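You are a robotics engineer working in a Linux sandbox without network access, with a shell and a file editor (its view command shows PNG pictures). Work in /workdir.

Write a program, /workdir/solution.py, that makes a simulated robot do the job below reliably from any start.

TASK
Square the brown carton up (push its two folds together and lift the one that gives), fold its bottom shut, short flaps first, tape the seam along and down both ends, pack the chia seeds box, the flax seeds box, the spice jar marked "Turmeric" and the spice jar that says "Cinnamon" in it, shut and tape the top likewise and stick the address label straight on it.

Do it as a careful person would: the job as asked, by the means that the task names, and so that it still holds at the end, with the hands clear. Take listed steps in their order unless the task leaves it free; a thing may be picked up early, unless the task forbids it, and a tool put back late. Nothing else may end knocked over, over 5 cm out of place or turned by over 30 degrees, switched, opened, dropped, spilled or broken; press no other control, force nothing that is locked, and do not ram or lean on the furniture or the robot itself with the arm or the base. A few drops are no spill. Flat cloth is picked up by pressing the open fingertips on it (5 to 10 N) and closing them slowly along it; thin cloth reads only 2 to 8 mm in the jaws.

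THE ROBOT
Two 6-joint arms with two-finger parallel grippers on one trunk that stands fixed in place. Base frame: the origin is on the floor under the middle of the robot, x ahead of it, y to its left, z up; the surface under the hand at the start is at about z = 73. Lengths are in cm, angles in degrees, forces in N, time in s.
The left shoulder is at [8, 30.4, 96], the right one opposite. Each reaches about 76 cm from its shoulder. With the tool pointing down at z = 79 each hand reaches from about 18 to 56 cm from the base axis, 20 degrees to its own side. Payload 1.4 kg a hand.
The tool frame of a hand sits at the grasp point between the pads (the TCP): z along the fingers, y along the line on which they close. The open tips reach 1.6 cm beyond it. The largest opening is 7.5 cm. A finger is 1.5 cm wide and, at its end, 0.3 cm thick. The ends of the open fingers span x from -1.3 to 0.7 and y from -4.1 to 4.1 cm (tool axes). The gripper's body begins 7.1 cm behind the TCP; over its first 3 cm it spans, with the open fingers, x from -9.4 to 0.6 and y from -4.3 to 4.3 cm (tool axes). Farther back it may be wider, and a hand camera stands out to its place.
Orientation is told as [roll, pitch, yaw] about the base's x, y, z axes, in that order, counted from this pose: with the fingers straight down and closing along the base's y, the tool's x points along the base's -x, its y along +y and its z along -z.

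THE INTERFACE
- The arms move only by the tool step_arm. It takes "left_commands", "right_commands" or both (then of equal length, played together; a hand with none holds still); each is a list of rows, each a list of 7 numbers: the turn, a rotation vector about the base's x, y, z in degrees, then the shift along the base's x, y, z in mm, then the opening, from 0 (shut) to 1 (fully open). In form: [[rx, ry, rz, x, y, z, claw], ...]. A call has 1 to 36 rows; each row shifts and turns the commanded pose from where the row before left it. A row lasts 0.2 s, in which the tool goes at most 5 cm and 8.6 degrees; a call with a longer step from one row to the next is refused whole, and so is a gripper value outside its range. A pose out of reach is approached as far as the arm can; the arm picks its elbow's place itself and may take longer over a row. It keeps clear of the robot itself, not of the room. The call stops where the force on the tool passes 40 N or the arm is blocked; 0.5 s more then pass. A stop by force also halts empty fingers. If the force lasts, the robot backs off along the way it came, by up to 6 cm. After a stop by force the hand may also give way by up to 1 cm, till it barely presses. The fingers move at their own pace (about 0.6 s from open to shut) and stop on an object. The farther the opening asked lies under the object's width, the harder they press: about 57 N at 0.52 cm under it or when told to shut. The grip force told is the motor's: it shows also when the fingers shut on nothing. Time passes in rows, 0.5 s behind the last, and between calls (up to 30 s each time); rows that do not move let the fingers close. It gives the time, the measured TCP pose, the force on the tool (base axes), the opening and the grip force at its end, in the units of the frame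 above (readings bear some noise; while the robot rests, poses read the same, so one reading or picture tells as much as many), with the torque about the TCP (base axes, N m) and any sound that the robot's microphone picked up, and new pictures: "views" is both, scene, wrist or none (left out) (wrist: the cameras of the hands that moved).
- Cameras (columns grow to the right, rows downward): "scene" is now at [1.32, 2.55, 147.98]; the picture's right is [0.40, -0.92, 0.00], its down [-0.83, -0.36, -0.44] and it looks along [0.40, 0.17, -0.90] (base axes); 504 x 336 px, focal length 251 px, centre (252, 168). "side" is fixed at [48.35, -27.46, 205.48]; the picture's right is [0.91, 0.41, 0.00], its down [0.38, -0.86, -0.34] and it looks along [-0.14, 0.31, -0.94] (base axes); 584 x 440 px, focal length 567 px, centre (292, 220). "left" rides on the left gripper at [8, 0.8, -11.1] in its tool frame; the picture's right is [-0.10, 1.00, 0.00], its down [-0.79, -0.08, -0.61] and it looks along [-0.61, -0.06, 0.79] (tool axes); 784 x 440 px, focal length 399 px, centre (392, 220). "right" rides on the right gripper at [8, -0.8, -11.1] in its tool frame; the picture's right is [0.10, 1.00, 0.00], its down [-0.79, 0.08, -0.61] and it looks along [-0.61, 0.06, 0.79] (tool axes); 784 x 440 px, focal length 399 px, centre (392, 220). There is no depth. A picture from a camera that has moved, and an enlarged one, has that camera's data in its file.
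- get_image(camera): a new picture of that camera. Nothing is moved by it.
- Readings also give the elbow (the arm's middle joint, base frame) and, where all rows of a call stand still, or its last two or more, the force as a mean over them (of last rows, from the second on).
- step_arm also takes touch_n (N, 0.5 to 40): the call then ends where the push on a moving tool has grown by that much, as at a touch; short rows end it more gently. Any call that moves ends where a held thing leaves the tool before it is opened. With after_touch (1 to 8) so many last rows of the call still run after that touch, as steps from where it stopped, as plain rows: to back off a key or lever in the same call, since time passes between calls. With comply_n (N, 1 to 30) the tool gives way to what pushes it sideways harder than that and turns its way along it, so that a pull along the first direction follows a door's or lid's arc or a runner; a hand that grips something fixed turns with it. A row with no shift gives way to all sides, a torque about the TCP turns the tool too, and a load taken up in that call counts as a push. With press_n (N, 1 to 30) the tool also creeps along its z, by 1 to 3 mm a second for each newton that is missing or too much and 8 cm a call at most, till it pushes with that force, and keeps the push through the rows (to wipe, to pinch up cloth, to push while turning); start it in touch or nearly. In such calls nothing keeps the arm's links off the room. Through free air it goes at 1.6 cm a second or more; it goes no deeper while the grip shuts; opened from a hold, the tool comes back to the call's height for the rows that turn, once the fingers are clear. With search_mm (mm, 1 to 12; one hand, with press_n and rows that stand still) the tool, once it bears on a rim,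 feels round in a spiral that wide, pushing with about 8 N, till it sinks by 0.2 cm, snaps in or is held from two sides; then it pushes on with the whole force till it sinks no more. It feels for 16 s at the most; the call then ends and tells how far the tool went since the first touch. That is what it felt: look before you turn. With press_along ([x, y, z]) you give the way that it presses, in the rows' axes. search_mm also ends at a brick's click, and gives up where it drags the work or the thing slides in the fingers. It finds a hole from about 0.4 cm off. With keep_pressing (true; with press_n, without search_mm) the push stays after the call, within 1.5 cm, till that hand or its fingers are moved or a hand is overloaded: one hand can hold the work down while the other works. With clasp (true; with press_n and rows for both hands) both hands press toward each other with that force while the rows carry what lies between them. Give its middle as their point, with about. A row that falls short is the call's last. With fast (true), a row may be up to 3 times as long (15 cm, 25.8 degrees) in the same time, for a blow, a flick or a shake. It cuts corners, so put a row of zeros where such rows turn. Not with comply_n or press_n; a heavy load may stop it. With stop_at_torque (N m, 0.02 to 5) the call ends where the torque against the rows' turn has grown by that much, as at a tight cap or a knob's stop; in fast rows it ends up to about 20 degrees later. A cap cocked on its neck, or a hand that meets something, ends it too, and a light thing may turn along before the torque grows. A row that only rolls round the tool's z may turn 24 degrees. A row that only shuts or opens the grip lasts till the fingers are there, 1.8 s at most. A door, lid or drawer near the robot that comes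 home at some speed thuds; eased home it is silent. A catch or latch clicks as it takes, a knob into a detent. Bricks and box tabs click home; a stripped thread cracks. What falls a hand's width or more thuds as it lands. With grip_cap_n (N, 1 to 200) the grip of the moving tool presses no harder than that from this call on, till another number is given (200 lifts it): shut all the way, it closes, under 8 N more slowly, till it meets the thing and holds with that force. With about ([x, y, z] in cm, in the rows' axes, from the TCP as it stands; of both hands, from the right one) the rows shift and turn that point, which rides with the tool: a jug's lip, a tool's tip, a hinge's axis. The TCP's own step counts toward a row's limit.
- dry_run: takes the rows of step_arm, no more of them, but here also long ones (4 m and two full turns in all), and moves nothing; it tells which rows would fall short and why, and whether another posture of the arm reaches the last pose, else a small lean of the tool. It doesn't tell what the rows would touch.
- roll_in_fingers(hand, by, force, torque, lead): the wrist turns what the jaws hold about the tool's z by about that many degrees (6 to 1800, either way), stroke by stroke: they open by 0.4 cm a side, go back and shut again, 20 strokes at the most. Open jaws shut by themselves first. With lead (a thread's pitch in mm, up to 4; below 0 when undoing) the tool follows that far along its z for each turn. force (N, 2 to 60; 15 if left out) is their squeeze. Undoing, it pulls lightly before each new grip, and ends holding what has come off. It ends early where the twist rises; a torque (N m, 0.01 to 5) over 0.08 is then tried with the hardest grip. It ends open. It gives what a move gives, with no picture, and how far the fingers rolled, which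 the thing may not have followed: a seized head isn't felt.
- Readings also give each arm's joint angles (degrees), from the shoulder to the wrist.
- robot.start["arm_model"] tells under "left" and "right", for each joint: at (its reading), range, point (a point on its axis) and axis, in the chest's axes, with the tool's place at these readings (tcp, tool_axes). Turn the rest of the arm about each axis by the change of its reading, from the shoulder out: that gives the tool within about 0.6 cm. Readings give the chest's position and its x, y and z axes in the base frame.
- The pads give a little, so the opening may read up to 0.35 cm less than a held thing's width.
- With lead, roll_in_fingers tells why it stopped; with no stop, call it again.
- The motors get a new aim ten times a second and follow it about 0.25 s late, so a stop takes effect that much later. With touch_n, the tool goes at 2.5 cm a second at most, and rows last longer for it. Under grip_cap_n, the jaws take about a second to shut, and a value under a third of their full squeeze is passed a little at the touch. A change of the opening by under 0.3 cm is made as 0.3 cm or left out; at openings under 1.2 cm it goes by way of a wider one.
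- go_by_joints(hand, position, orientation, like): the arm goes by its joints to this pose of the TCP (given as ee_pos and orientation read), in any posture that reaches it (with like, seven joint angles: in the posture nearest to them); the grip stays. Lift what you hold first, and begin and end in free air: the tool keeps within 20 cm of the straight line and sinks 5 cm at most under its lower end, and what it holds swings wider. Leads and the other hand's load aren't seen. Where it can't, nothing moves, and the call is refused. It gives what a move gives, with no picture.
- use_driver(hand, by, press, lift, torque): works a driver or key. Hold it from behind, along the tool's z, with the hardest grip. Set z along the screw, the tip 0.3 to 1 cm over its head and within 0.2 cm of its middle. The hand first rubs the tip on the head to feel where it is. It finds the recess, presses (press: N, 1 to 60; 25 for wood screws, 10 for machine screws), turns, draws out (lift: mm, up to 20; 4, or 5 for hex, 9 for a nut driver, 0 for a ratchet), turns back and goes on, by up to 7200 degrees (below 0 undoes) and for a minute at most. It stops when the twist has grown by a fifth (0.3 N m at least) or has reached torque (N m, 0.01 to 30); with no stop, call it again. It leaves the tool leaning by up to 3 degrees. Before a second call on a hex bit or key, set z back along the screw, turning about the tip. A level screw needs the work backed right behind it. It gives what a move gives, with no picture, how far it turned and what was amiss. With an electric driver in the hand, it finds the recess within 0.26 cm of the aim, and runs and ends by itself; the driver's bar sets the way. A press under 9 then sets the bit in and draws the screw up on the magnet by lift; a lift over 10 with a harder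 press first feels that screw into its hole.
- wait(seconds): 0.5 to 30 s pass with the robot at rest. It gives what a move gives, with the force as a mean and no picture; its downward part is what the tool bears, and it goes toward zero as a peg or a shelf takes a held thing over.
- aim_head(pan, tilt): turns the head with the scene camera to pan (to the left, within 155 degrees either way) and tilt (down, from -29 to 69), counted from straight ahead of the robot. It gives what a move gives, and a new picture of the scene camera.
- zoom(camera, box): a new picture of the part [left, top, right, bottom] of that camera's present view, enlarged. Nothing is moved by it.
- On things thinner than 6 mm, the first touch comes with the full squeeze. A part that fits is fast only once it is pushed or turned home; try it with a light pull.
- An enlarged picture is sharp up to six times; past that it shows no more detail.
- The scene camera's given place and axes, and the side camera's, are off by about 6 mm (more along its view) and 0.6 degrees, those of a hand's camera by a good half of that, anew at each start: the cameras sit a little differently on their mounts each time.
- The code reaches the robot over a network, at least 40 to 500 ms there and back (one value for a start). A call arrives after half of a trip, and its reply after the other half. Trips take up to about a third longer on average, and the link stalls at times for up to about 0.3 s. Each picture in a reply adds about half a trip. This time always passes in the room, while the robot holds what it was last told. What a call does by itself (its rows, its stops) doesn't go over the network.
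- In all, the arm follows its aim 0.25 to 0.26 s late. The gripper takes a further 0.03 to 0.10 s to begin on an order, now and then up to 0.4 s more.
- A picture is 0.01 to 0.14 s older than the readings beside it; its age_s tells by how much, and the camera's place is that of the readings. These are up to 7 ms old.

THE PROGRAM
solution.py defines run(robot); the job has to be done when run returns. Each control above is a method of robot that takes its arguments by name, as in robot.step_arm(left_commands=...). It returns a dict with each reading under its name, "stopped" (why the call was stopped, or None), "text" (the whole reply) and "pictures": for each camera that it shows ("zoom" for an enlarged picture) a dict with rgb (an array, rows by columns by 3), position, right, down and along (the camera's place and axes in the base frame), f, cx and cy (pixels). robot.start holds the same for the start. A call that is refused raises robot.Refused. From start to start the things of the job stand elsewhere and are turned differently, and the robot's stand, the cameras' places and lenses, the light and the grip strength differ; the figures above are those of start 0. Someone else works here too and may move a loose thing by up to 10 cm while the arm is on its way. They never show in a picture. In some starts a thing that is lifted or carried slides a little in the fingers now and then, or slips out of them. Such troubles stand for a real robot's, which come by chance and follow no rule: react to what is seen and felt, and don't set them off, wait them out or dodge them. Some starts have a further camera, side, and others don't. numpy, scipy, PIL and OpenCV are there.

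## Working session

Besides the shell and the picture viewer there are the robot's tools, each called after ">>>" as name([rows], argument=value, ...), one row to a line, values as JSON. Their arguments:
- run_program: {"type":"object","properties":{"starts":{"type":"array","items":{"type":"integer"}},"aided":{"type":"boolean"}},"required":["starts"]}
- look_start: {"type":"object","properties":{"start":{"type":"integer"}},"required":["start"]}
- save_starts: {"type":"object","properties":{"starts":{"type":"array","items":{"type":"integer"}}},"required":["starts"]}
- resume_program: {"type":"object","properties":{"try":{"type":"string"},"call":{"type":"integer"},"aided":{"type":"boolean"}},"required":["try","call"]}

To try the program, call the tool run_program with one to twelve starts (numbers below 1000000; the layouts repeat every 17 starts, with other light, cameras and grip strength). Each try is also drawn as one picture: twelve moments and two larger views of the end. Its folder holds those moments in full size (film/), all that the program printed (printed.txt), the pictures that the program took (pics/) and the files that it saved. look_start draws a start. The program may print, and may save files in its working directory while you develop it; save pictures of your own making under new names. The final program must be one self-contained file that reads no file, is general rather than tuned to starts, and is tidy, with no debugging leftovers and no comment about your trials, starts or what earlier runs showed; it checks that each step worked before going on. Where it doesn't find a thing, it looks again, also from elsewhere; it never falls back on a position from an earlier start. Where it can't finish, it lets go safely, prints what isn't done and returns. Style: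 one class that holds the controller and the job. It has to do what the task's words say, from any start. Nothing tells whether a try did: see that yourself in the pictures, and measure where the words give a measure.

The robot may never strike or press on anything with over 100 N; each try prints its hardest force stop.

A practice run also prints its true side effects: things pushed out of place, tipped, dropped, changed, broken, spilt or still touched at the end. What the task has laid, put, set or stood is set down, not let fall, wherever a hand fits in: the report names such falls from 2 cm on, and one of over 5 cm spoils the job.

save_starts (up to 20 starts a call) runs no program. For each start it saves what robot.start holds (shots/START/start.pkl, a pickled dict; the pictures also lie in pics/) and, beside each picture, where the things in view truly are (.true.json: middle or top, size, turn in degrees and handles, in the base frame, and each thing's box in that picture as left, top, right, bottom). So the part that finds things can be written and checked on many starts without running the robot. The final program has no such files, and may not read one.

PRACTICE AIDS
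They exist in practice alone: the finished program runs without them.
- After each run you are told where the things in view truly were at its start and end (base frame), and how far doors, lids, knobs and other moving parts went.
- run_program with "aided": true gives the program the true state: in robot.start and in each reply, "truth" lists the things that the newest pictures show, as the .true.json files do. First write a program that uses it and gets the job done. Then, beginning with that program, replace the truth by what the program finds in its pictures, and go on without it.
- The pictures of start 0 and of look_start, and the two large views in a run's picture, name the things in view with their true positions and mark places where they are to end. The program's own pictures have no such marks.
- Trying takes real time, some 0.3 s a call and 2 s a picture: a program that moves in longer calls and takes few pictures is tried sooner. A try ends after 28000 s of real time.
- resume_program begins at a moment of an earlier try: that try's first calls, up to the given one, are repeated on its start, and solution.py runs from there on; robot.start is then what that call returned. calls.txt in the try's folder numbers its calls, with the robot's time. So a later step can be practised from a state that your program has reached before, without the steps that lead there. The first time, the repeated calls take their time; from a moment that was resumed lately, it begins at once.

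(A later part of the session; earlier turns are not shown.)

```bash
cd /workdir && sed -i "s/T(-10.5,2.2,-60)/T(-10.5,2.2,-40)/; s/T(-11.5,0,-60),T(-11,-.7,-60)/T(-11.,0,-45),T(-10.5,-.7,-48)/; s/T(-9.5,-.7,-60)/T(-9.,-.7,-52)/; s/T(-7.5,-4.7,-60)/T(-8,-2,-58),T(-6.5,-4.7,-60)/; s/T(-7.5,-4.7,-35)/T(-6.5,-4.7,-35)/" exp/e25.py; ./mk exp/e25.py 042_start3 176
```

```text
mock ok
```

>>> resume_program(try="042_start3", call=176, aided=true)

```text
start 3: the program ran to its end; ended at 397 s after 15 calls; force stops 0; side effects: kit gun is still touched; picture: runs/045_start3/film.png
truly, at the start (base frame, cm): brown carton middle [47.2, -14.4, 73.2], turned -86.0 degrees; chia seeds box middle [43.1, 16.8, 77.2], turned -76.0 degrees; brown carton inside top [43.0, -14.6, 79.8], turned -86.0 degrees; flax seeds box middle [45.0, 6.3, 77.2], turned -85.0 degrees; spice jar middle [34.7, 15.1, 77.0], turned -70.0 degrees; spice jar middle [36.6, 4.7, 77.0], turned -88.0 degrees; address label middle [53.9, 13.5, 81.0], turned -80.0 degrees; lid middle [34.7, 15.1, 79.9], turned -70.0 degrees; lid middle [36.6, 4.7, 79.9], turned -88.0 degrees; brown carton left bottom flap middle [39.3, -12.3, 73.8], turned to 0.0 degrees (shut 90.0, open 0.0); brown carton front bottom flap middle [39.1, -14.9, 73.2], turned to 0.0 degrees (shut 90.0, open 0.0); parcel parts tray middle [47.9, 12.4, 73.4], turned -80.0 degrees; brown carton left wall middle [47.1, -11.9, 73.8], turned to 2.0 degrees (shut 90.0, open 0.0); brown carton back bottom flap middle [39.9, -27.8, 74.0], turned to 0.0 degrees (shut 90.0, open 0.0); label feeder middle [57.7, 14.1, 77.2], turned -80.0 degrees; brown carton back wall middle [48.0, -27.3, 74.0], turned to 178.0 degrees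 (shut 90.0, open 0.0)
truly, at the end (base frame, cm): brown carton middle [30.9, -19.0, 84.4], turned -86.0 degrees; chia seeds box middle [43.1, 16.8, 77.2], turned -76.0 degrees; brown carton inside top [37.5, -18.6, 88.6], turned -86.0 degrees; flax seeds box middle [45.0, 6.4, 77.2], turned -83.0 degrees; spice jar middle [34.7, 15.1, 77.0], turned -70.0 degrees; spice jar middle [36.6, 4.7, 77.0], turned -88.0 degrees; address label middle [53.9, 13.5, 81.0], turned -80.0 degrees; red tape gun middle [38.4, -43.9, 109.1], turned 86.0 degrees; brown carton right bottom flap middle [38.0, -24.7, 88.8], turned to 90.0 degrees (shut 90.0, open 0.0); brown carton back bottom flap middle [40.9, -18.9, 89.2], turned to 90.3 degrees (shut 90.0, open 0.0); brown carton front bottom flap middle [34.2, -18.8, 89.2], turned to 90.3 degrees (shut 90.0, open 0.0); brown carton back wall middle [44.2, -18.6, 84.4], turned to 92.3 degrees (shut 90.0, open 0.0); brown carton left bottom flap middle [37.1, -13.0, 88.8], turned to 90.0 degrees (shut 90.0, open 0.0); parcel fittings tray middle [48.9, -50.4, 73.4], turned -89.0 degrees
truly, parts that move: brown carton left bottom flap turns from 90 (shut) to 0 (open) degrees: 0 at the start, 0 to 90 on the way, 90 at the end; brown carton front bottom flap turns from 90 (shut) to 0 (open) degrees: 0 at the start, 0 to 90.4 on the way, 90.3 at the end; brown carton left wall turns from 90 (shut) to 0 (open) degrees: 2 at the start, 2 to 87.7 on the way, 87.7 at the end; brown carton back bottom flap turns from 90 (shut) to 0 (open) degrees: 0 at the start, 0 to 90.3 on the way, 90.3 at the end; brown carton back wall turns from 90 (shut) to 0 (open) degrees: 178 at the start, 92.3 to 178 on the way, 92.3 at the end; brown carton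 right bottom flap turns from 90 (shut) to 0 (open) degrees: 90.1 at the start, 90 to 90.1 on the way, 90 at the end; brown carton left top flap turns from 90 (shut) to 0 (open) degrees: 0 at the start, 0 to 0 on the way, 0 at the end
[179] turned [-10.78   0.3    2.34] [ 0.6 -1.9 -4. ] [][([31.0, -14.4, 84.4], -88.0)]
[181] down [-10.96   0.24  -0.55] [-0.3  0.6 -3.8] [][([31.0, -14.5, 84.4], -87.0)]
[183] touch [-9.68  0.18 -0.97] [ 0.4  1.9 -3.8] [][([30.9, -15.9, 84.4], -86.0)]
[185] rolled [-7.17  0.19 -5.  ] [ 0.2  1.1 -3.8] [][([30.9, -18.5, 84.4], -86.0)]
[187] cut [-6.82  0.18 -4.55] [-0.7  2.  -3.1] [][([30.9, -19.0, 84.4], -86.0)]
[189] away [19.76  0.21  8.26] [ 0.1  0.6 -4.6] ['heard: snap'][([30.9, -19.0, 84.4], -86.0)]
```

```bash
cd /workdir && ./last zoom 3 .9
```

```text
runs/045_start3
```

View /workdir/view/a.png

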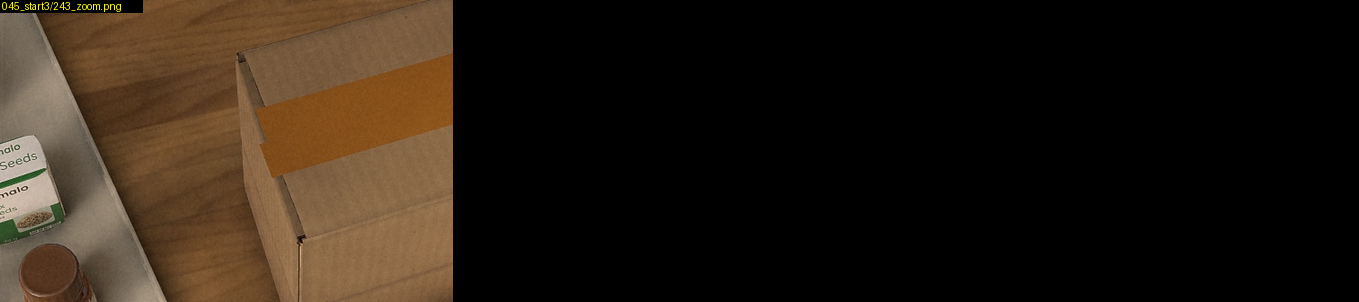

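```bash
cd /workdir
cat > /tmp/t.py <<'E'
import json,glob,numpy as np
for s in range(17):
    T={}
    for f in glob.glob(f'shots/{s}/pics/*.true.json'):
        d=json.load(open(f)); L=d if isinstance(d,list) else d.get('things',d)
        for t in L: T.setdefault(t['name'],[]).append(t)
    o=f'{s:2d} '
    for k,n in (('C','brown carton'),('tray','parcel parts tray'),('gtray','parcel fittings tray'),('feed','label feeder'),('chia','chia seeds box'),('flax','flax seeds box')):
        if n in T:
            t=T[n][0]; c=np.array(t['centre'][:2]); y=np.radians(t['yaw'])
            if k=='C': c=c+6.5*np.array([np.cos(y),np.sin(y)])
            o+=f"{k} {c[0]:.0f},{c[1]:.0f},{t['yaw']:.0f} "
    o+='jars '+str(sorted({(round(t['centre'][0]),round(t['centre'][1])) for t in T.get('spice jar',[])})).replace(' ','')
    print(o)
E
python3 /tmp/t.py; cat tools/ortho.py; cat tools/cal3.py | head -80
```

```text
 0 C 34,-8,-84 chia 36,39,-134 flax 28,32,-143 jars [(22,38),(30,45)]
 1 C 40,-15,-102 feed 33,21,93 chia 47,17,97 flax 47,27,88 jars [(55,28),(56,17)]
 2 C 40,-16,-94 tray 36,22,17 feed 33,32,17 chia 32,17,21 flax 43,20,12 jars [(35,9),(45,12)]
 3 C 48,-21,-86 tray 48,12,-80 feed 58,14,-80 chia 43,17,-76 flax 45,6,-85 jars [(35,15),(37,5)]
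 4 C 53,-13,-82 chia 52,26,-93 flax 51,15,-102 jars [(43,16),(44,27)]
 5 C 34,-20,-92 tray 41,10,-91 chia 37,15,-87 flax 37,5,-96 jars [(28,5),(28,15)]
 6 C 50,-25,29 feed 46,11,-158 chia 46,26,-154 flax 36,21,-163 jars [(33,29),(42,33)]
 7 C 35,-25,-83 chia 34,18,-86 flax 34,8,-95 jars [(26,8),(26,18)]
 8 C 36,-28,-91 chia 36,9,-81 flax 37,-2,-90 jars [(27,8),(28,-2)]
 9 C 48,-25,-42 tray 39,16,0 feed 39,26,0 chia 34,12,4 flax 45,12,-5 jars [(34,3),(45,3)]
10 C 39,-27,-105 chia 41,14,-85 flax 41,4,-94 jars [(33,3),(33,14)]
11 C 43,-15,-72 tray 45,25,-141 feed 51,17,-141 chia 46,32,-137 flax 38,25,-146 jars [(32,31),(41,38)]
12 C 47,-10,5 chia 40,28,-20 flax 50,24,-29 jars [(37,20),(47,16)]
13 C 54,-13,-70 feed 52,25,-176 chia 56,39,-172 flax 45,38,179 jars [(44,47),(55,47)]
14 C 40,-33,-88 chia 42,12,-93 flax 41,2,-102 jars [(32,3),(34,13)]
15 C 50,-24,-101 feed 45,23,42 chia 51,9,46 flax 59,16,37 jars [(57,3),(64,10)]
16 C 46,-17,-88 feed 48,35,-23 chia 38,24,-19 flax 48,20,-28 jars [(35,16),(44,12)]
import sys; sys.path.insert(0,'/workdir')
from lib import *
import pickle, cv2
from PIL import Image
def loadpic(f):
    d=json.load(open(f.replace('.png','.json')))
    d={k:(np.array(v) if isinstance(v,list) else v) for k,v in d.items()}
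    d['rgb']=np.array(Image.open(f).convert('RGB')); return d
def ortho(p,x0,x1,y0,y1,z,res):
    xs=np.arange(x1,x0,-1/res); ys=np.arange(y1,y0,-1/res)
    G=np.stack(list(np.meshgrid(xs,ys,indexing='ij'))+[np.full((len(xs),len(ys)),z)],-1)
    uv=px(p,G).astype(np.float32)-.5
    return cv2.remap(p['rgb'],uv[...,0],uv[...,1],cv2.INTER_LINEAR)
if __name__=='__main__':
    out=[]
    for s in range(17):
        d=pickle.load(open(f'shots/{s}/start.pkl','rb'))['pictures']
        a=ortho(d['side'],10,85,-75,60,73.3,3.3); b=ortho(d['scene'],10,85,-75,60,73.3,3.3)
        m=a.sum(2)==0; a[m]=b[m]
        for x in range(20,85,20): cv2.line(a,(0,int((85-x)*3.3)),(a.shape[1],int((85-x)*3.3)),(0,255,255),1)
        for y in range(-60,60,30): cv2.line(a,(int((60-y)*3.3),0),(int((60-y)*3.3),a.shape[0]),(0,255,255),1)
        cv2.putText(a,str(s),(2,20),0,.7,(255,0,255),2)
        out.append(a)
    out+= [0*a]*3
    Image.fromarray(np.vstack([np.hstack(out[i:i+4]) for i in range(0,20,4)])).save('view/a.png')
import sys,glob,os; sys.path.insert(0,'/workdir/tools')
from ortho import *
from scipy.optimize import least_squares
PT=np.array([[6,0,91.91],[8,0,96],[8,0,122.4],[32.5,0,128.4],[39.9,0,128.4],[43.43,0,128.4]]); Q0=np.array([0,0,90,0,90,0.])
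def chain(h,q):
    sg=1 if h=='left' else -1
    A=np.array([[0,0,-sg],[0,1,0],[0,1,0],[0,1,0],[0,0,sg],[-sg,0,0.]]); P=PT+[0,30*sg,0]
    R=np.eye(3);t=np.zeros(3); ax=[];pt=[]
    for i in range(6):
        ax.append(R@A[i]); pt.append(R@P[i]+t)
        Ri=Ro.from_rotvec(A[i]*(q[i]-Q0[i]),degrees=True).as_matrix(); t=t+R@(P[i]-Ri@P[i]); R=R@Ri
    return R@np.array([56.53,30*sg,124.])+t, R@np.array([[0,0,1],[0,1,0],[-1,0,0.]]),np.array(ax),np.array(pt)
def grav(h,q):
    p,R,ax,pt=chain(h,q)
    ms=[(1,(pt[1]+pt[2])/2,1.47),(2,(pt[2]+pt[3])/2,.98),(3,(pt[3]+pt[4])/2,.47),(4,pt[4],.4),(5,p-10*R[:,2]-3.5*R[:,0],.7)]
    return np.array([sum(ax[j]@np.cross(c-pt[j],[0,0,-9.81*m])/100 for k,c,m in ms if k>=j) for j in range(6)])
def hit(p,uv,z):
    d=p['along']+np.outer((uv[:,0]-p['cx'])/p['f'],p['right'])+np.outer((uv[:,1]-p['cy'])/p['f'],p['down'])
    return p['position']+d*((z-p['position'][2])/d[:,2])[:,None]
KN={'runs/007_start3':[([51.5,-18,74.15],[.6,0,0]),([43,-18.5,74.15],[.7,0,0]),([53,-36,74.15],[.7,.08,0]),([51,-5,74.15],[.55,-.05,0])],
'runs/007_start20':[([51.5,-18,74.15],[.6,-1.25,0]),([43,-18.5,74.15],[.7,-1.1,0]),([53,-36,74.15],[.55,-1.15,0]),([51,-5,74.15],[.65,-1.25,0])]}
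if __name__=='__main__':
  for run in sys.argv[1:]:
    D=[d for d in json.load(open(run+'/fit.json')) if d['med']<.1 and d['n']>100]
    head=loadpic(sorted(glob.glob(run+'/pics/*zoom.png'))[0])
    for d in D:
        d['A']=np.array(d['A'])[::2];d['B']=np.array(d['B'])[::2]; d['q']=ik(d['h'],d['p'],rpy(d['o']))[0]; d['g']=grav(d['h'],d['q'])
    def res(v,use,ret=False):
        out=[];info=[]
        Rh=Ro.from_rotvec(v[3:6],degrees=True).as_matrix(); hc=head['position']+v[:3]
        for d in D:
            w=v[6:36] if d['h']=='left' else v[36:66]
            p0,R0,_,_=chain(d['h'],d['q']); p,R,_,_=chain(d['h'],d['q']+w[:6]+w[12:18]*d['g']+w[24:30]*np.tanh(d['g']/.05)); p=p+w[18:21]; R=Ro.from_rotvec(w[21:24],degrees=True).as_matrix()@R
            c={k:np.array(x) for k,x in d['pic'].items()}; M=R@Ro.from_rotvec(w[9:12],degrees=True).as_matrix()@R0.T
            c['position']=p+R@(R0.T@(c['position']-p0)+w[6:9])
            for k in('right','down','along'): c[k]=M@c[k]
            ray=(d['A']-head['position'])@Rh.T; A=hc+ray*((d['A'][:,2]-hc[2])/ray[:,2])[:,None]
            e=(hit(c,d['B'],A[:,2])-A)[:,:2]; out.append(e.ravel()); info.append((d['h'][0],np.median(np.linalg.norm(e,axis=1)),p-p0))
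        for K,dK in KN[run]:
            ray=(np.array(K)+dK-head['position'])@Rh.T; out.append((hc+ray*((K[2]-hc[2])/ray[2])-K)[:2]*20)
        return info if ret else np.concatenate(out)
    for name,sg in dict(grav=[5]*6+[.3]*3+[.35]*3+[1]*6+[0]*12,both=[5]*6+[.3]*3+[.35]*3+[1]*6+[2]*3+[0]*9).items():
        S=np.array([.6]*6+sg*2); I=S>0
        def full(u): v=np.zeros(66); v[I]=u*S[I]; return v
        r=least_squares(lambda u:np.r_[res(full(u),0),u*.3],np.zeros(I.sum()),loss='soft_l1',f_scale=.15,max_nfev=25)
        v=full(r.x); info=res(v,0,True)
        print(run,name,'med',np.array([i[1] for i in info]))
        print('  head',v[:6])
        for w in (v[6:36],v[36:]): print('  off',w[:6],'cam',w[6:12],'grav',w[12:18],'base',w[18:21],)
```

```bash
cd /workdir && python3 - <<'E'
import sys,os,json; sys.path.insert(0,'tools')
import numpy as np, cv2
from PIL import Image, ImageDraw
def load(f):
    j=json.load(open(f[:-4]+'.json')); j={k:np.array(v) if isinstance(v,list) else v for k,v in j.items()}; j['rgb']=np.array(Image.open(f).convert('RGB')); return j
ims=[]
for s in range(17):
    f=f'shots/{s}/pics/000_side.png'
    if not os.path.exists(f): f=f'shots/{s}/pics/000_scene.png'
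    p=load(f); k=2.2
    xs=np.arange(85,-10,-1/k); ys=np.arange(70,-80,-1/k)
    P=np.stack([*np.meshgrid(xs,ys,indexing='ij'),np.full((len(xs),len(ys)),73.)],-1)-p['position']; z=P@p['along']
    u=p['cx']+p['f']*(P@p['right'])/z; v=p['cy']+p['f']*(P@p['down'])/z
    im=Image.fromarray(cv2.remap(p['rgb'],u.astype('f'),v.astype('f'),cv2.INTER_LINEAR)); d=ImageDraw.Draw(im); d.text((3,3),str(s),fill='yellow')
    d.ellipse([(70+13)*k-3,(85-45)*k-3,(70+13)*k+3,(85-45)*k+3],fill='red'); ims.append(im)
w,h=ims[0].size; M=Image.new('RGB',(w*4,h*5))
for i,im in enumerate(ims): M.paste(im,(i%4*w,i//4*h))
M.save('view/a.png')
E
```

```text
(no output)
```

View /workdir/view/a.png

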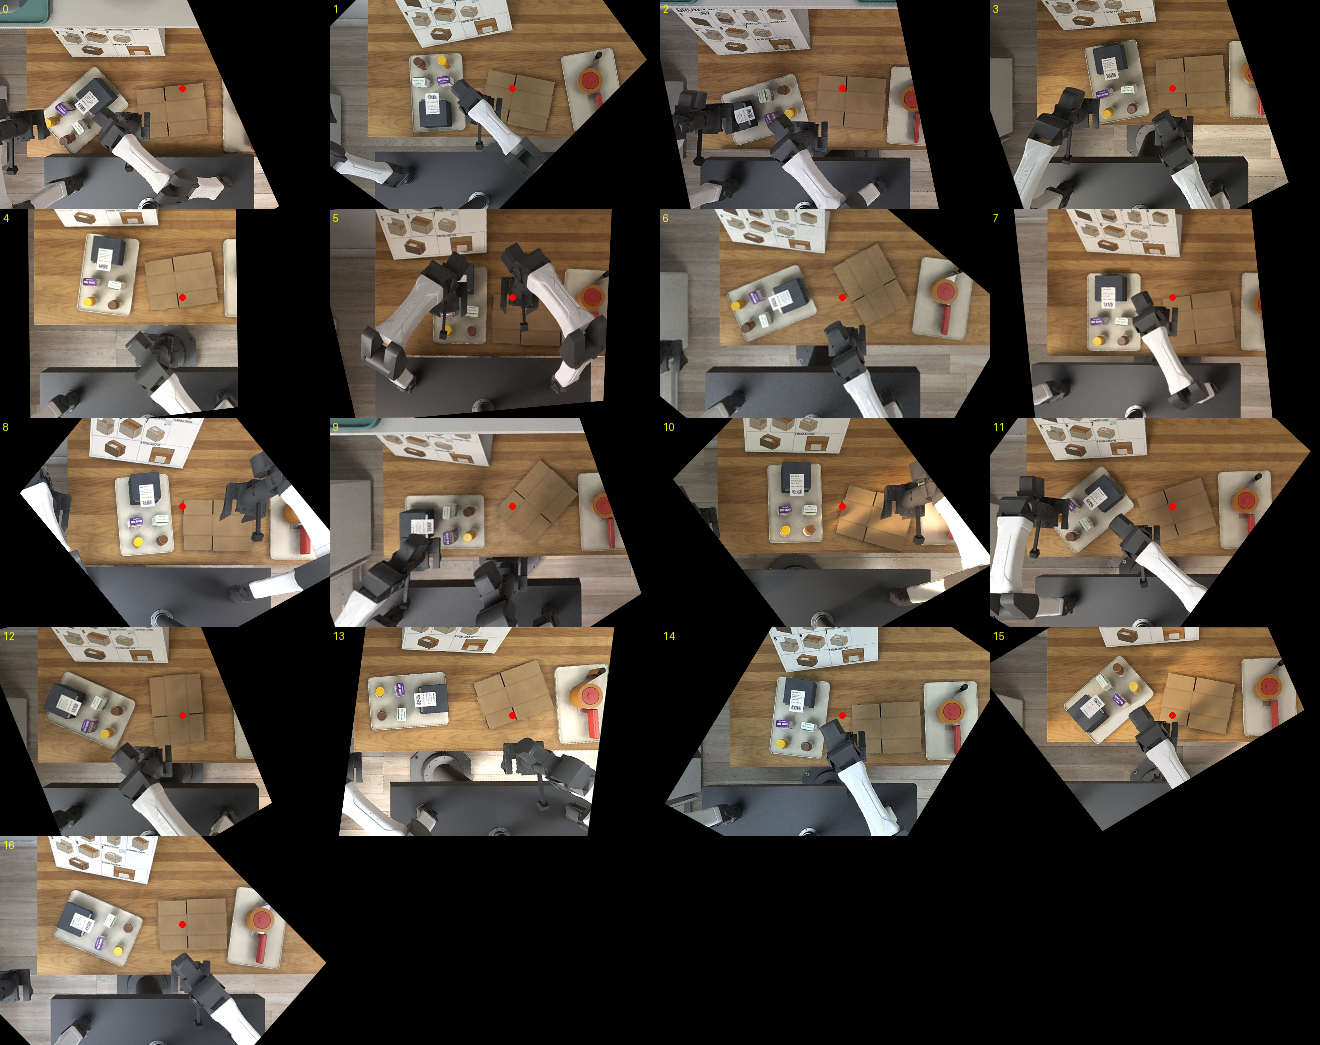

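```bash
cd /workdir
cat tools/gs.py | head -30; cat > exp/e26.py <<'E'
def run(robot):
    b=Bot(robot); b.tr=[]; out=[]
    b.call('aim_head',pan=-5,tilt=58); hp=b.last['pictures']['scene']['position'] if 'pictures' in b.last and b.last['pictures'] else np.array([1.3,0,148.])
    b.swing('left',np.array([20,58,97.]),rot(Z,60)@DOWN)
    P=np.array([46,-22,92.]); v=unit(P-hp)
    z=unit(np.cross(v,np.cross([.75,.65,0],v)))
    for g,R in ((1,frame(z,x=v)),(0,frame(z,x=v)),(0,frame(z,y=v)),(1,frame(z,y=v)),(1,frame(z,y=-v))):
        if b.joints('right',P,R)[1]<1: print('skip'); continue
        b.grip['right']=g; b.swing('right',P,R,hold=4); p,R=b.pose('right')
        b.snap(p-9*R[:,2]-2*R[:,0],half=85); out.append([p.tolist(),R.tolist()])
    json.dump(out,open('poses.json','w'))
E
./mk exp/e26.py
```

```text
exec(open('/workdir/lib.py').read())
def grip(t,front): 
    R=rot(Y,-t)@DOWN
    return R@np.diag([-1,-1,1]) if front else R
roller=np.array([14.3,-5.2,0]); tcp=np.array([-7.3,-2,0])
def pose(P,d,g,Rg):
    gx=d*math.sin(math.radians(g))-Z*math.cos(math.radians(g)); gz=np.cross(-Z,-d); G=np.c_[gx,np.cross(gz,gx),gz]
    return P+G@(tcp-roller),G@Rg
def ranges(ok,gs):
    s='';a=None
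    for g,o in list(zip(gs,ok))+[(gs[-1]+5,False)]:
        if o and a is None: a=g
        if not o and a is not None: s+=f'{a}..{g-5} '; a=None
    return s.ljust(22)
gs=list(range(-110,91,5))
for C in (np.array([42,-22,90.]),):
  for t,front in ((0,0),(25,0),(50,0),(-25,0),(0,1),(25,1)):
    print('t',t,'front',front)
    for az in range(0,360,30):
        d=rot(Z,az)@X; s=''
        for k in (-10,0,10):
            s+=ranges([ik('right',*pose(C+k*d,d,g,grip(t,front)))[1]>4 for g in gs],gs)
        if s.strip(): print('  travel az',az,s)
mock ok
```

>>> run_program(starts=[3], aided=true)

```text
start 3: the program ran to its end; ended at 7 s after 2 calls; force stops 0; side effects: none; picture: runs/046_start3/film.png
truly, at the start (base frame, cm): brown carton middle [47.2, -14.4, 73.2], turned -86.0 degrees; chia seeds box middle [43.1, 16.8, 77.2], turned -76.0 degrees; brown carton inside top [43.0, -14.6, 79.8], turned -86.0 degrees; flax seeds box middle [45.0, 6.3, 77.2], turned -85.0 degrees; spice jar middle [34.7, 15.1, 77.0], turned -70.0 degrees; spice jar middle [36.6, 4.7, 77.0], turned -88.0 degrees; address label middle [53.9, 13.5, 81.0], turned -80.0 degrees; lid middle [34.7, 15.1, 79.9], turned -70.0 degrees; lid middle [36.6, 4.7, 79.9], turned -88.0 degrees; brown carton left bottom flap middle [39.3, -12.3, 73.8], turned to 0.0 degrees (shut 90.0, open 0.0); brown carton front bottom flap middle [39.1, -14.9, 73.2], turned to 0.0 degrees (shut 90.0, open 0.0); parcel parts tray middle [47.9, 12.4, 73.4], turned -80.0 degrees; brown carton left wall middle [47.1, -11.9, 73.8], turned to 2.0 degrees (shut 90.0, open 0.0); brown carton back bottom flap middle [39.9, -27.8, 74.0], turned to 0.0 degrees (shut 90.0, open 0.0); label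 feeder middle [57.7, 14.1, 77.2], turned -80.0 degrees; brown carton back wall middle [48.0, -27.3, 74.0], turned to 178.0 degrees (shut 90.0, open 0.0)
truly, at the end (base frame, cm): brown carton middle [47.2, -14.4, 73.2], turned -86.0 degrees; chia seeds box middle [43.1, 16.8, 77.2], turned -76.0 degrees; brown carton inside top [43.0, -14.6, 79.8], turned -86.0 degrees; flax seeds box middle [45.0, 6.3, 77.2], turned -85.0 degrees; spice jar middle [34.7, 15.1, 77.0], turned -70.0 degrees; spice jar middle [36.6, 4.7, 77.0], turned -88.0 degrees; address label middle [53.9, 13.5, 81.0], turned -80.0 degrees; brown carton left bottom flap middle [39.3, -12.3, 73.8], turned to 0.0 degrees (shut 90.0, open 0.0); lid middle [36.6, 4.7, 79.9], turned -88.0 degrees; brown carton front bottom flap middle [39.1, -14.9, 73.2], turned to 0.0 degrees (shut 90.0, open 0.0); brown carton left wall middle [47.1, -11.9, 73.8], turned to 2.0 degrees (shut 90.0, open 0.0); brown carton back bottom flap middle [39.9, -27.8, 74.0], turned to 0.0 degrees (shut 90.0, open 0.0); brown carton back wall middle [48.0, -27.3, 74.0], turned to 178.0 degrees (shut 90.0, open 0.0); lid middle [34.7, 15.1, 79.9], turned -70.0 degrees; brown carton left top flap middle [54.8, -11.4, 73.8], turned to 0.0 degrees (shut 90.0, open 0.0); brown carton front top flap middle [55.3, -13.9, 73.2], turned to 0.0 degrees (shut 90.0, open 0.0)
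truly, parts that move: brown carton left bottom flap turns from 90 (shut) to 0 (open) degrees: 0 at the start, 0 to 0 on the way, 0 at the end; brown carton front bottom flap turns from 90 (shut) to 0 (open) degrees: 0 at the start, 0 to 0 on the way, 0 at the end; brown carton left wall turns from 90 (shut) to 0 (open) degrees: 2 at the start, 2 to 2 on the way, 2 at the end; brown carton back bottom flap turns from 90 (shut) to 0 (open) degrees: 0 at the start, 0 to 0 on the way, 0 at the end; brown carton back wall turns from 90 (shut) to 0 (open) degrees: 178 at the start, 178 to 178 on the way, 178 at the end; brown carton left top flap turns from 90 (shut) to 0 (open) degrees: 0 at the start, 0 to 0 on the way, 0 at the end; brown carton front top flap turns from 90 (shut) to 0 (open) degrees: 0 at the start, 0 to 0 on the way, 0 at the end
skip
skip
skip
skip
skip
```

```bash
cd /workdir && sed -i 's/with contextlib.redirect_stdout(io.StringIO()): g/with contextlib.redirect_stdout(sys.stdout if os.environ.get("V") else io.StringIO()): g/' tools/mock.py && cat > exp/e26.py <<'E'
def run(robot):
    b=Bot(robot); b.tr=[]; out=[]
    b.call('aim_head',pan=-5,tilt=58); hp=np.array([1.3,0,148.])
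    b.swing('left',np.array([20,58,97.]),rot(Z,60)@DOWN)
    def best(ax):
        o=[]
        for x in range(25,50,4):
          for y in range(-25,10,4):
            for zz in (98,104,110):
              P=np.array([x,y,zz*1.]); v=unit(P-hp); z0=unit(np.cross(Z,v))
              for a in range(-60,61,10):
                for sg in (1,-1):
                  z=rot(v,a)@z0; R=frame(z,**{ax:sg*v}); p=P+9*z
                  if z[2]<0: o.append((ik('right',p,R)[1],p,R))
        m=max(o,key=lambda t:t[0]); print(m[0],m[1],m[2][:,2]); return m[1:]
    A,B=best('x'),best('y')
    for g,(P,R) in ((1,A),(0,A),(0,B)):
        b.grip['right']=g; b.swing('right',P,R,hold=4); p,R=b.pose('right')
        b.snap(p-9*R[:,2]-2*R[:,0],half=100); out.append([p.tolist(),R.tolist()])
    json.dump(out,open('poses.json','w'))
E
V=1 ./mk exp/e26.py
```

```text
43.09998057101889 [ 24.05   7.91 109.17] [-0.11  0.99 -0.09]
39.74949134857403 [ 25.54   3.94 109.16] [ 0.06  0.99 -0.09]
mock ok
```

>>> run_program(starts=[3], aided=true)

```text
start 3: the program ran to its end; ended at 24 s after 9 calls; force stops 0; side effects: none; picture: runs/047_start3/film.png
truly, at the start (base frame, cm): brown carton middle [47.2, -14.4, 73.2], turned -86.0 degrees; chia seeds box middle [43.1, 16.8, 77.2], turned -76.0 degrees; brown carton inside top [43.0, -14.6, 79.8], turned -86.0 degrees; flax seeds box middle [45.0, 6.3, 77.2], turned -85.0 degrees; spice jar middle [34.7, 15.1, 77.0], turned -70.0 degrees; spice jar middle [36.6, 4.7, 77.0], turned -88.0 degrees; address label middle [53.9, 13.5, 81.0], turned -80.0 degrees; lid middle [34.7, 15.1, 79.9], turned -70.0 degrees; lid middle [36.6, 4.7, 79.9], turned -88.0 degrees; brown carton left bottom flap middle [39.3, -12.3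, 73.8], turned to 0.0 degrees (shut 90.0, open 0.0); brown carton front bottom flap middle [39.1, -14.9, 73.2], turned to 0.0 degrees (shut 90.0, open 0.0); parcel parts tray middle [47.9, 12.4, 73.4], turned -80.0 degrees; brown carton left wall middle [47.1, -11.9, 73.8], turned to 2.0 degrees (shut 90.0, open 0.0); brown carton back bottom flap middle [39.9, -27.8, 74.0], turned to 0.0 degrees (shut 90.0, open 0.0); label feeder middle [57.7, 14.1, 77.2], turned -80.0 degrees; brown carton back wall middle [48.0, -27.3, 74.0], turned to 178.0 degrees (shut 90.0, open 0.0)
truly, at the end (base frame, cm): brown carton middle [47.2, -14.4, 73.2], turned -86.0 degrees; chia seeds box middle [43.1, 16.8, 77.2], turned -76.0 degrees; brown carton inside top [43.0, -14.6, 79.8], turned -86.0 degrees; flax seeds box middle [45.0, 6.3, 77.2], turned -85.0 degrees; spice jar middle [34.7, 15.1, 77.0], turned -70.0 degrees; spice jar middle [36.6, 4.7, 77.0], turned -88.0 degrees; address label middle [53.9, 13.5, 81.0], turned -80.0 degrees; lid middle [36.6, 4.7, 79.9], turned -88.0 degrees; lid middle [34.7, 15.1, 79.9], turned -70.0 degrees; brown carton left bottom flap middle [39.3, -12.3, 73.8], turned to 0.0 degrees (shut 90.0, open 0.0); brown carton front bottom flap middle [39.1, -14.9, 73.2], turned to 0.0 degrees (shut 90.0, open 0.0); parcel parts tray middle [47.9, 12.4, 73.4], turned -80.0 degrees; brown carton left wall middle [47.1, -11.9, 73.8], turned to 2.0 degrees (shut 90.0, open 0.0)
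truly, parts that move: brown carton left bottom flap turns from 90 (shut) to 0 (open) degrees: 0 at the start, 0 to 0 on the way, 0 at the end; brown carton front bottom flap turns from 90 (shut) to 0 (open) degrees: 0 at the start, 0 to 0 on the way, 0 at the end; brown carton left wall turns from 90 (shut) to 0 (open) degrees: 2 at the start, 2 to 2 on the way, 2 at the end; brown carton back bottom flap turns from 90 (shut) to 0 (open) degrees: 0 at the start, 0 to 0 on the way, 0 at the end; brown carton back wall turns from 90 (shut) to 0 (open) degrees: 178 at the start, 178 to 178 on the way, 178 at the end; brown carton left top flap turns from 90 (shut) to 0 (open) degrees: 0 at the start, 0 to 0 on the way, 0 at the end; brown carton front top flap turns from 90 (shut) to 0 (open) degrees: 0 at the start, 0 to 0 on the way, 0 at the end
43.09998057101889 [ 24.05   7.91 109.17] [-0.11  0.99 -0.09]
39.74949134857403 [ 25.54   3.94 109.16] [ 0.06  0.99 -0.09]
```

```bash
cd /workdir && cat > /tmp/t.py <<'E'
import sys,glob; sys.path.insert(0,'tools')
from ortho import *
R_=sorted(glob.glob('runs/*'))[-1]; poses=json.load(open(R_+'/poses.json')); out=[]
for (p,R),f,(ax,off) in zip(poses,sorted(glob.glob(R_+'/pics/*zoom.png')),((1,-2.),(1,-2.),(0,0.))):
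    p=np.array(p);R=np.array(R); pic=loadpic(f); k=20
    zs=np.arange(-30,4,1/k); us=np.arange(12,-12,-1/k); U,Zz=np.meshgrid(us,zs,indexing='ij')
    L=np.zeros(U.shape+(3,)); L[...,ax]=U; L[...,2]=Zz; L[...,1-ax]=off
    uv=px(pic,p+L@R.T).astype('f')-.5; a=cv2.remap(pic['rgb'],uv[...,0],uv[...,1],cv2.INTER_LINEAR); a=(255*(a/255)**.6).astype('u1')
    for z in range(-30,5,2): cv2.line(a,((z+30)*k,0),((z+30)*k,479),(0,255,255) if z%10==0 else (0,110,110),1); cv2.putText(a,str(z),((z+30)*k+2,12),0,.4,(255,255,0))
    for u in range(-12,13,2): cv2.line(a,(0,(12-u)*k),(679,(12-u)*k),(0,255,255) if u==0 else (0,110,110),1); cv2.putText(a,str(u),(2,(12-u)*k-2),0,.4,(255,255,0))
    out.append(a); print(R.T@(pic['position']-p))
Image.fromarray(np.vstack([np.hstack(out[:2]),np.hstack([out[2],0*a])])).save('view/a.png')
E
python3 /tmp/t.py
```

```text
[-44.86  -0.99  -9.86]
[-44.88  -1.07  -9.98]
[-1.81 44.73 -9.55]
```

View /workdir/view/a.png

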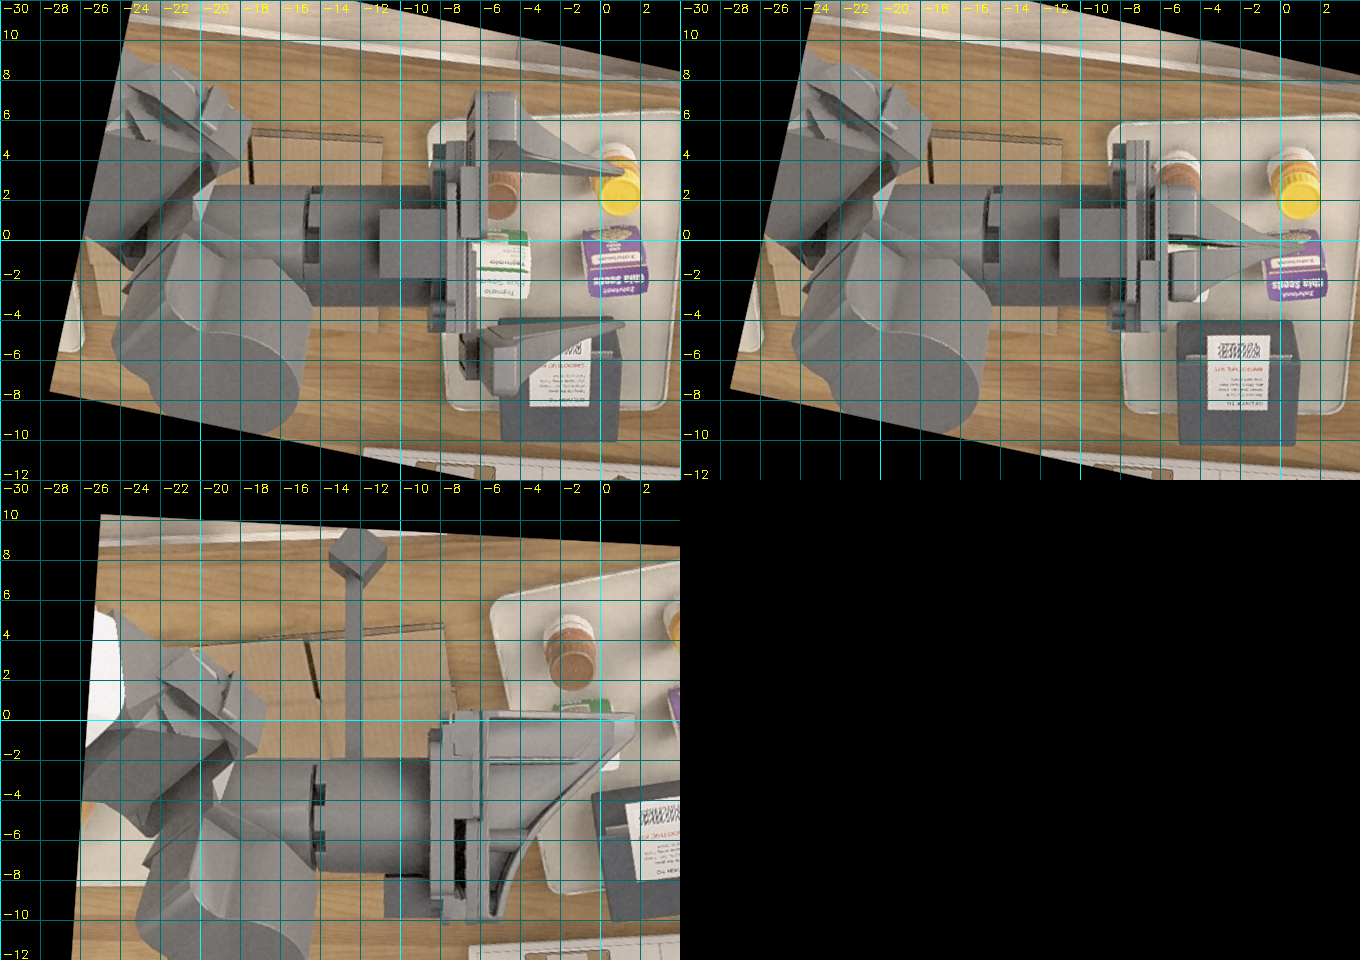

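```bash
cd /workdir
cat tools/cal1.py; ls exp; cat exp/e3.py 2>/dev/null | head -40
```

```text
import sys,glob,os; sys.path.insert(0,'/workdir/tools')
from ortho import *
from scipy.optimize import least_squares
run=sys.argv[1]
log=json.load(open(run+'/log.json'))
zs=[loadpic(f) for f in sorted(glob.glob(run+'/pics/*zoom.png'))]
ws=[loadpic(f) for f in sorted(glob.glob(run+'/pics/*_right.png'))[1:]+sorted(glob.glob(run+'/pics/*_left.png'))[1:]]
x0,x1,y0,y1,res=28,80,-62,30,10
def hp(a,m):
    g=np.log(cv2.cvtColor(a,cv2.COLOR_RGB2GRAY).astype(np.float32)+10); m=m.astype(np.float32)
    def bl(s): return cv2.GaussianBlur(g*m,(0,0),s)/(cv2.GaussianBlur(m,(0,0),s)+1e-6)
    d=(bl(1)-bl(5))*m
    return np.tanh(d/0.05)
ref=0;W=0
for z in zs:
    a=ortho(z,x0,x1,y0,y1,73.5,res); m=cv2.erode((a.sum(2)>0).astype(np.uint8),np.ones((5,5)))>0
    ref=ref+hp(a,m); W=W+m
ref=(ref/np.maximum(W,1)).astype(np.float32); RM=W>0
# heights
xs=np.arange(x1,x0,-1/res); ys=np.arange(y1,y0,-1/res); GX,GY=np.meshgrid(xs,ys,indexing='ij')
def inside(c,size,yaw,pad=0):
    e=np.array([math.cos(math.radians(yaw)),math.sin(math.radians(yaw))]); u=(GX-c[0])*e[0]+(GY-c[1])*e[1]; v=-(GX-c[0])*e[1]+(GY-c[1])*e[0]
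    return (abs(u)<size[0]/2+pad)&(abs(v)<size[1]/2+pad)
H=np.full(GX.shape,73.); H[inside([47.7,-20.9],[31,22.6],-86,.5)]=74.1
H[inside([47.9,12.4],[24,35],-80,.5)]=73.85;H[inside([48.9,-50.4],[24,35],-89,.5)]=73.85
bad=inside([47.9,12.4],[24,35],-80,-2)|inside([48.9,-50.4],[24,35],-89,-2)|((GX>62)&(GY>-8))|(GX<29.5)
def hit(p,uv,z):
    d=p['along']+np.outer((uv[:,0]-p['cx'])/p['f'],p['right'])+np.outer((uv[:,1]-p['cy'])/p['f'],p['down'])
    return p['position']+d*((z-p['position'][2])/d[:,2])[:,None]
def moved(p,v):
    R=Ro.from_rotvec(v[3:],degrees=True).as_matrix(); q=dict(p)
    q['position']=p['position']+v[:3]
    for k in('right','down','along'): q[k]=R@p[k]
    return q
out=[]
for w,L in zip(ws,log[1:]):
    fm=np.ones((440,784),np.uint8)*255
    cv2.fillPoly(fm,[np.array([[280,145],[312,145],[305,330],[485,330],[485,150],[520,150],[705,350],[705,440],[65,440],[65,360]])],0)
    v=np.zeros(6)
    for it,(S,half) in enumerate(((45,45),(25,35),(8,25),(5,20))):
        q=moved(w,v); a=ortho(q,x0,x1,y0,y1,73.5,res); m=ortho({**q,'rgb':fm},x0,x1,y0,y1,73.5,res)>250
        G=np.stack([GX,GY,H],-1)-q['position']; m&=(G@q['along']>0)&(np.linalg.norm(G,axis=-1)<55)
        img=hp(a,m); A=[];B=[]
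        for i in range(half+S,img.shape[0]-half-S,half):
            for j in range(half+S,img.shape[1]-half-S,half):
                sl=np.s_[i-half:i+half,j-half:j+half]
                if m[sl].mean()<.85 or RM[sl].mean()<.9 or bad[sl].mean()>.15: continue
                c=cv2.matchTemplate(ref[i-half-S:i+half+S,j-half-S:j+half+S],img[sl],cv2.TM_CCOEFF_NORMED)
                _,mx,_,(u,t)=cv2.minMaxLoc(c)
                if mx<.4 or min(u,t)==0 or max(u,t)==2*S: continue
                du=(c[t,u-1]-c[t,u+1])/(2*(c[t,u-1]-2*mx+c[t,u+1]));dt=(c[t-1,u]-c[t+1,u])/(2*(c[t-1,u]-2*mx+c[t+1,u]))
                Pr=np.array([GX[i,j]-(t+dt-S)/res,GY[i,j]-(u+du-S)/res,73.5]); hc=zs[0]['position']; h=H[i+t-S,j+u-S]
                A.append(hc+(Pr-hc)*(h-hc[2])/(73.5-hc[2])); B.append(px(q,[GX[i,j],GY[i,j],73.5]))
        if len(A)<5: break
        A=np.array(A);B=np.array(B)
        f=lambda v:np.r_[((hit(moved(w,v),B,A[:,2])-A)[:,:2]).ravel(),v[:3]*.01,v[3:]*.004]
        for sc in ((1,.3) if it<2 else (.1,)): v=least_squares(f,v,loss='cauchy',f_scale=sc).x
    e=np.linalg.norm(f(v)[:-6].reshape(-1,2),axis=1) if len(A)>=5 else np.array([9])
    R=Ro.from_rotvec(v[3:],degrees=True).as_matrix(); p=np.array(L['p']); T=rpy(L['o'])
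    dp=w['position']+v[:3]+R@(p-w['position'])-p
    print(L['h'][0],np.delete(L['q'],2).round(0),'n',len(A),'med %.2f'%np.median(e),'dTCP',dp,'rot',v[3:].round(1),'tool',(T.T@v[3:]).round(1))
    out.append(dict(L,dp=list(dp),rv=list(v[3:]),n=len(A),med=float(np.median(e)),A=np.array(A).tolist(),B=np.array(B).tolist(),pic={k:np.array(x).tolist() for k,x in w.items() if k!='rgb'}))
json.dump(out,open(run+'/fit.json','w'))
e1.py
e10.py
e11.py
e12.py
e13.py
e14.py
e15.py
e16.py
e17.py
e18.py
e19.py
e2.py
e20.py
e21.py
e22.py
e23.py
e24.py
e25.py
e26.py
e3.py
e4.py
e5.py
e6.py
e7.py
e8.py
e9.py
def run(robot):
    b=Bot(robot); log=[]
    T={t['name']:t for t in robot.start['truth']}
    c=np.array(T['brown carton']['centre'])+[0,-5,0]
    rng=np.random.default_rng(1)
    park={'left':[20,58,97],'right':[20,-58,97]}
    for h in park: b.jump(h,park[h],rot(Z,60 if h=='left' else -60)@DOWN)
    p=b.call('aim_head',pan=-5,tilt=58)['pictures']['scene']
    for dy in (25,0,-25): b.zoom('scene',p,c+[0,dy,0],85)
    log.append(dict(truth=b.last.get('truth')))
    for h in ('right','left'):
        k=0
        while k<18:
            tg=c+[rng.uniform(-5,10),rng.uniform(-10,10)+(10 if h=='left' else 0),0]
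            P=tg+[rng.uniform(-18,5),rng.uniform(-15,15)+(8 if h=='left' else -5),rng.uniform(14,26)]
            z=unit([rng.uniform(-.2,.9),rng.uniform(-.7,.7),-1]); R=frame(z,x=rot(Z,rng.uniform(-130,130))@-X)
            q,m=ik(h,P,R)
            if m<5: continue
            cam=P+R@CAMP[h]; a=R@rot(Y,12)@CAMA[h]
            if a[2]>-.6 or cam[2]<92: continue
            hit=cam+a*(73-cam[2])/a[2]
            if np.linalg.norm(hit-tg)>7: continue
            k+=1
            b.jump(h,P,R); b.call('wait',seconds=.7)
            r=b.call('get_image',camera=h)
            log.append(dict(h=h,q=b.last[h+'_joint angles'],p=b.last[h+'_ee_pos'],o=b.last[h+'_orientation'],cam=list(r['pictures'][h]['position'])))
        b.jump(h,park[h],rot(Z,60 if h=='left' else -60)@DOWN)
    json.dump(log,open('log.json','w'))
```

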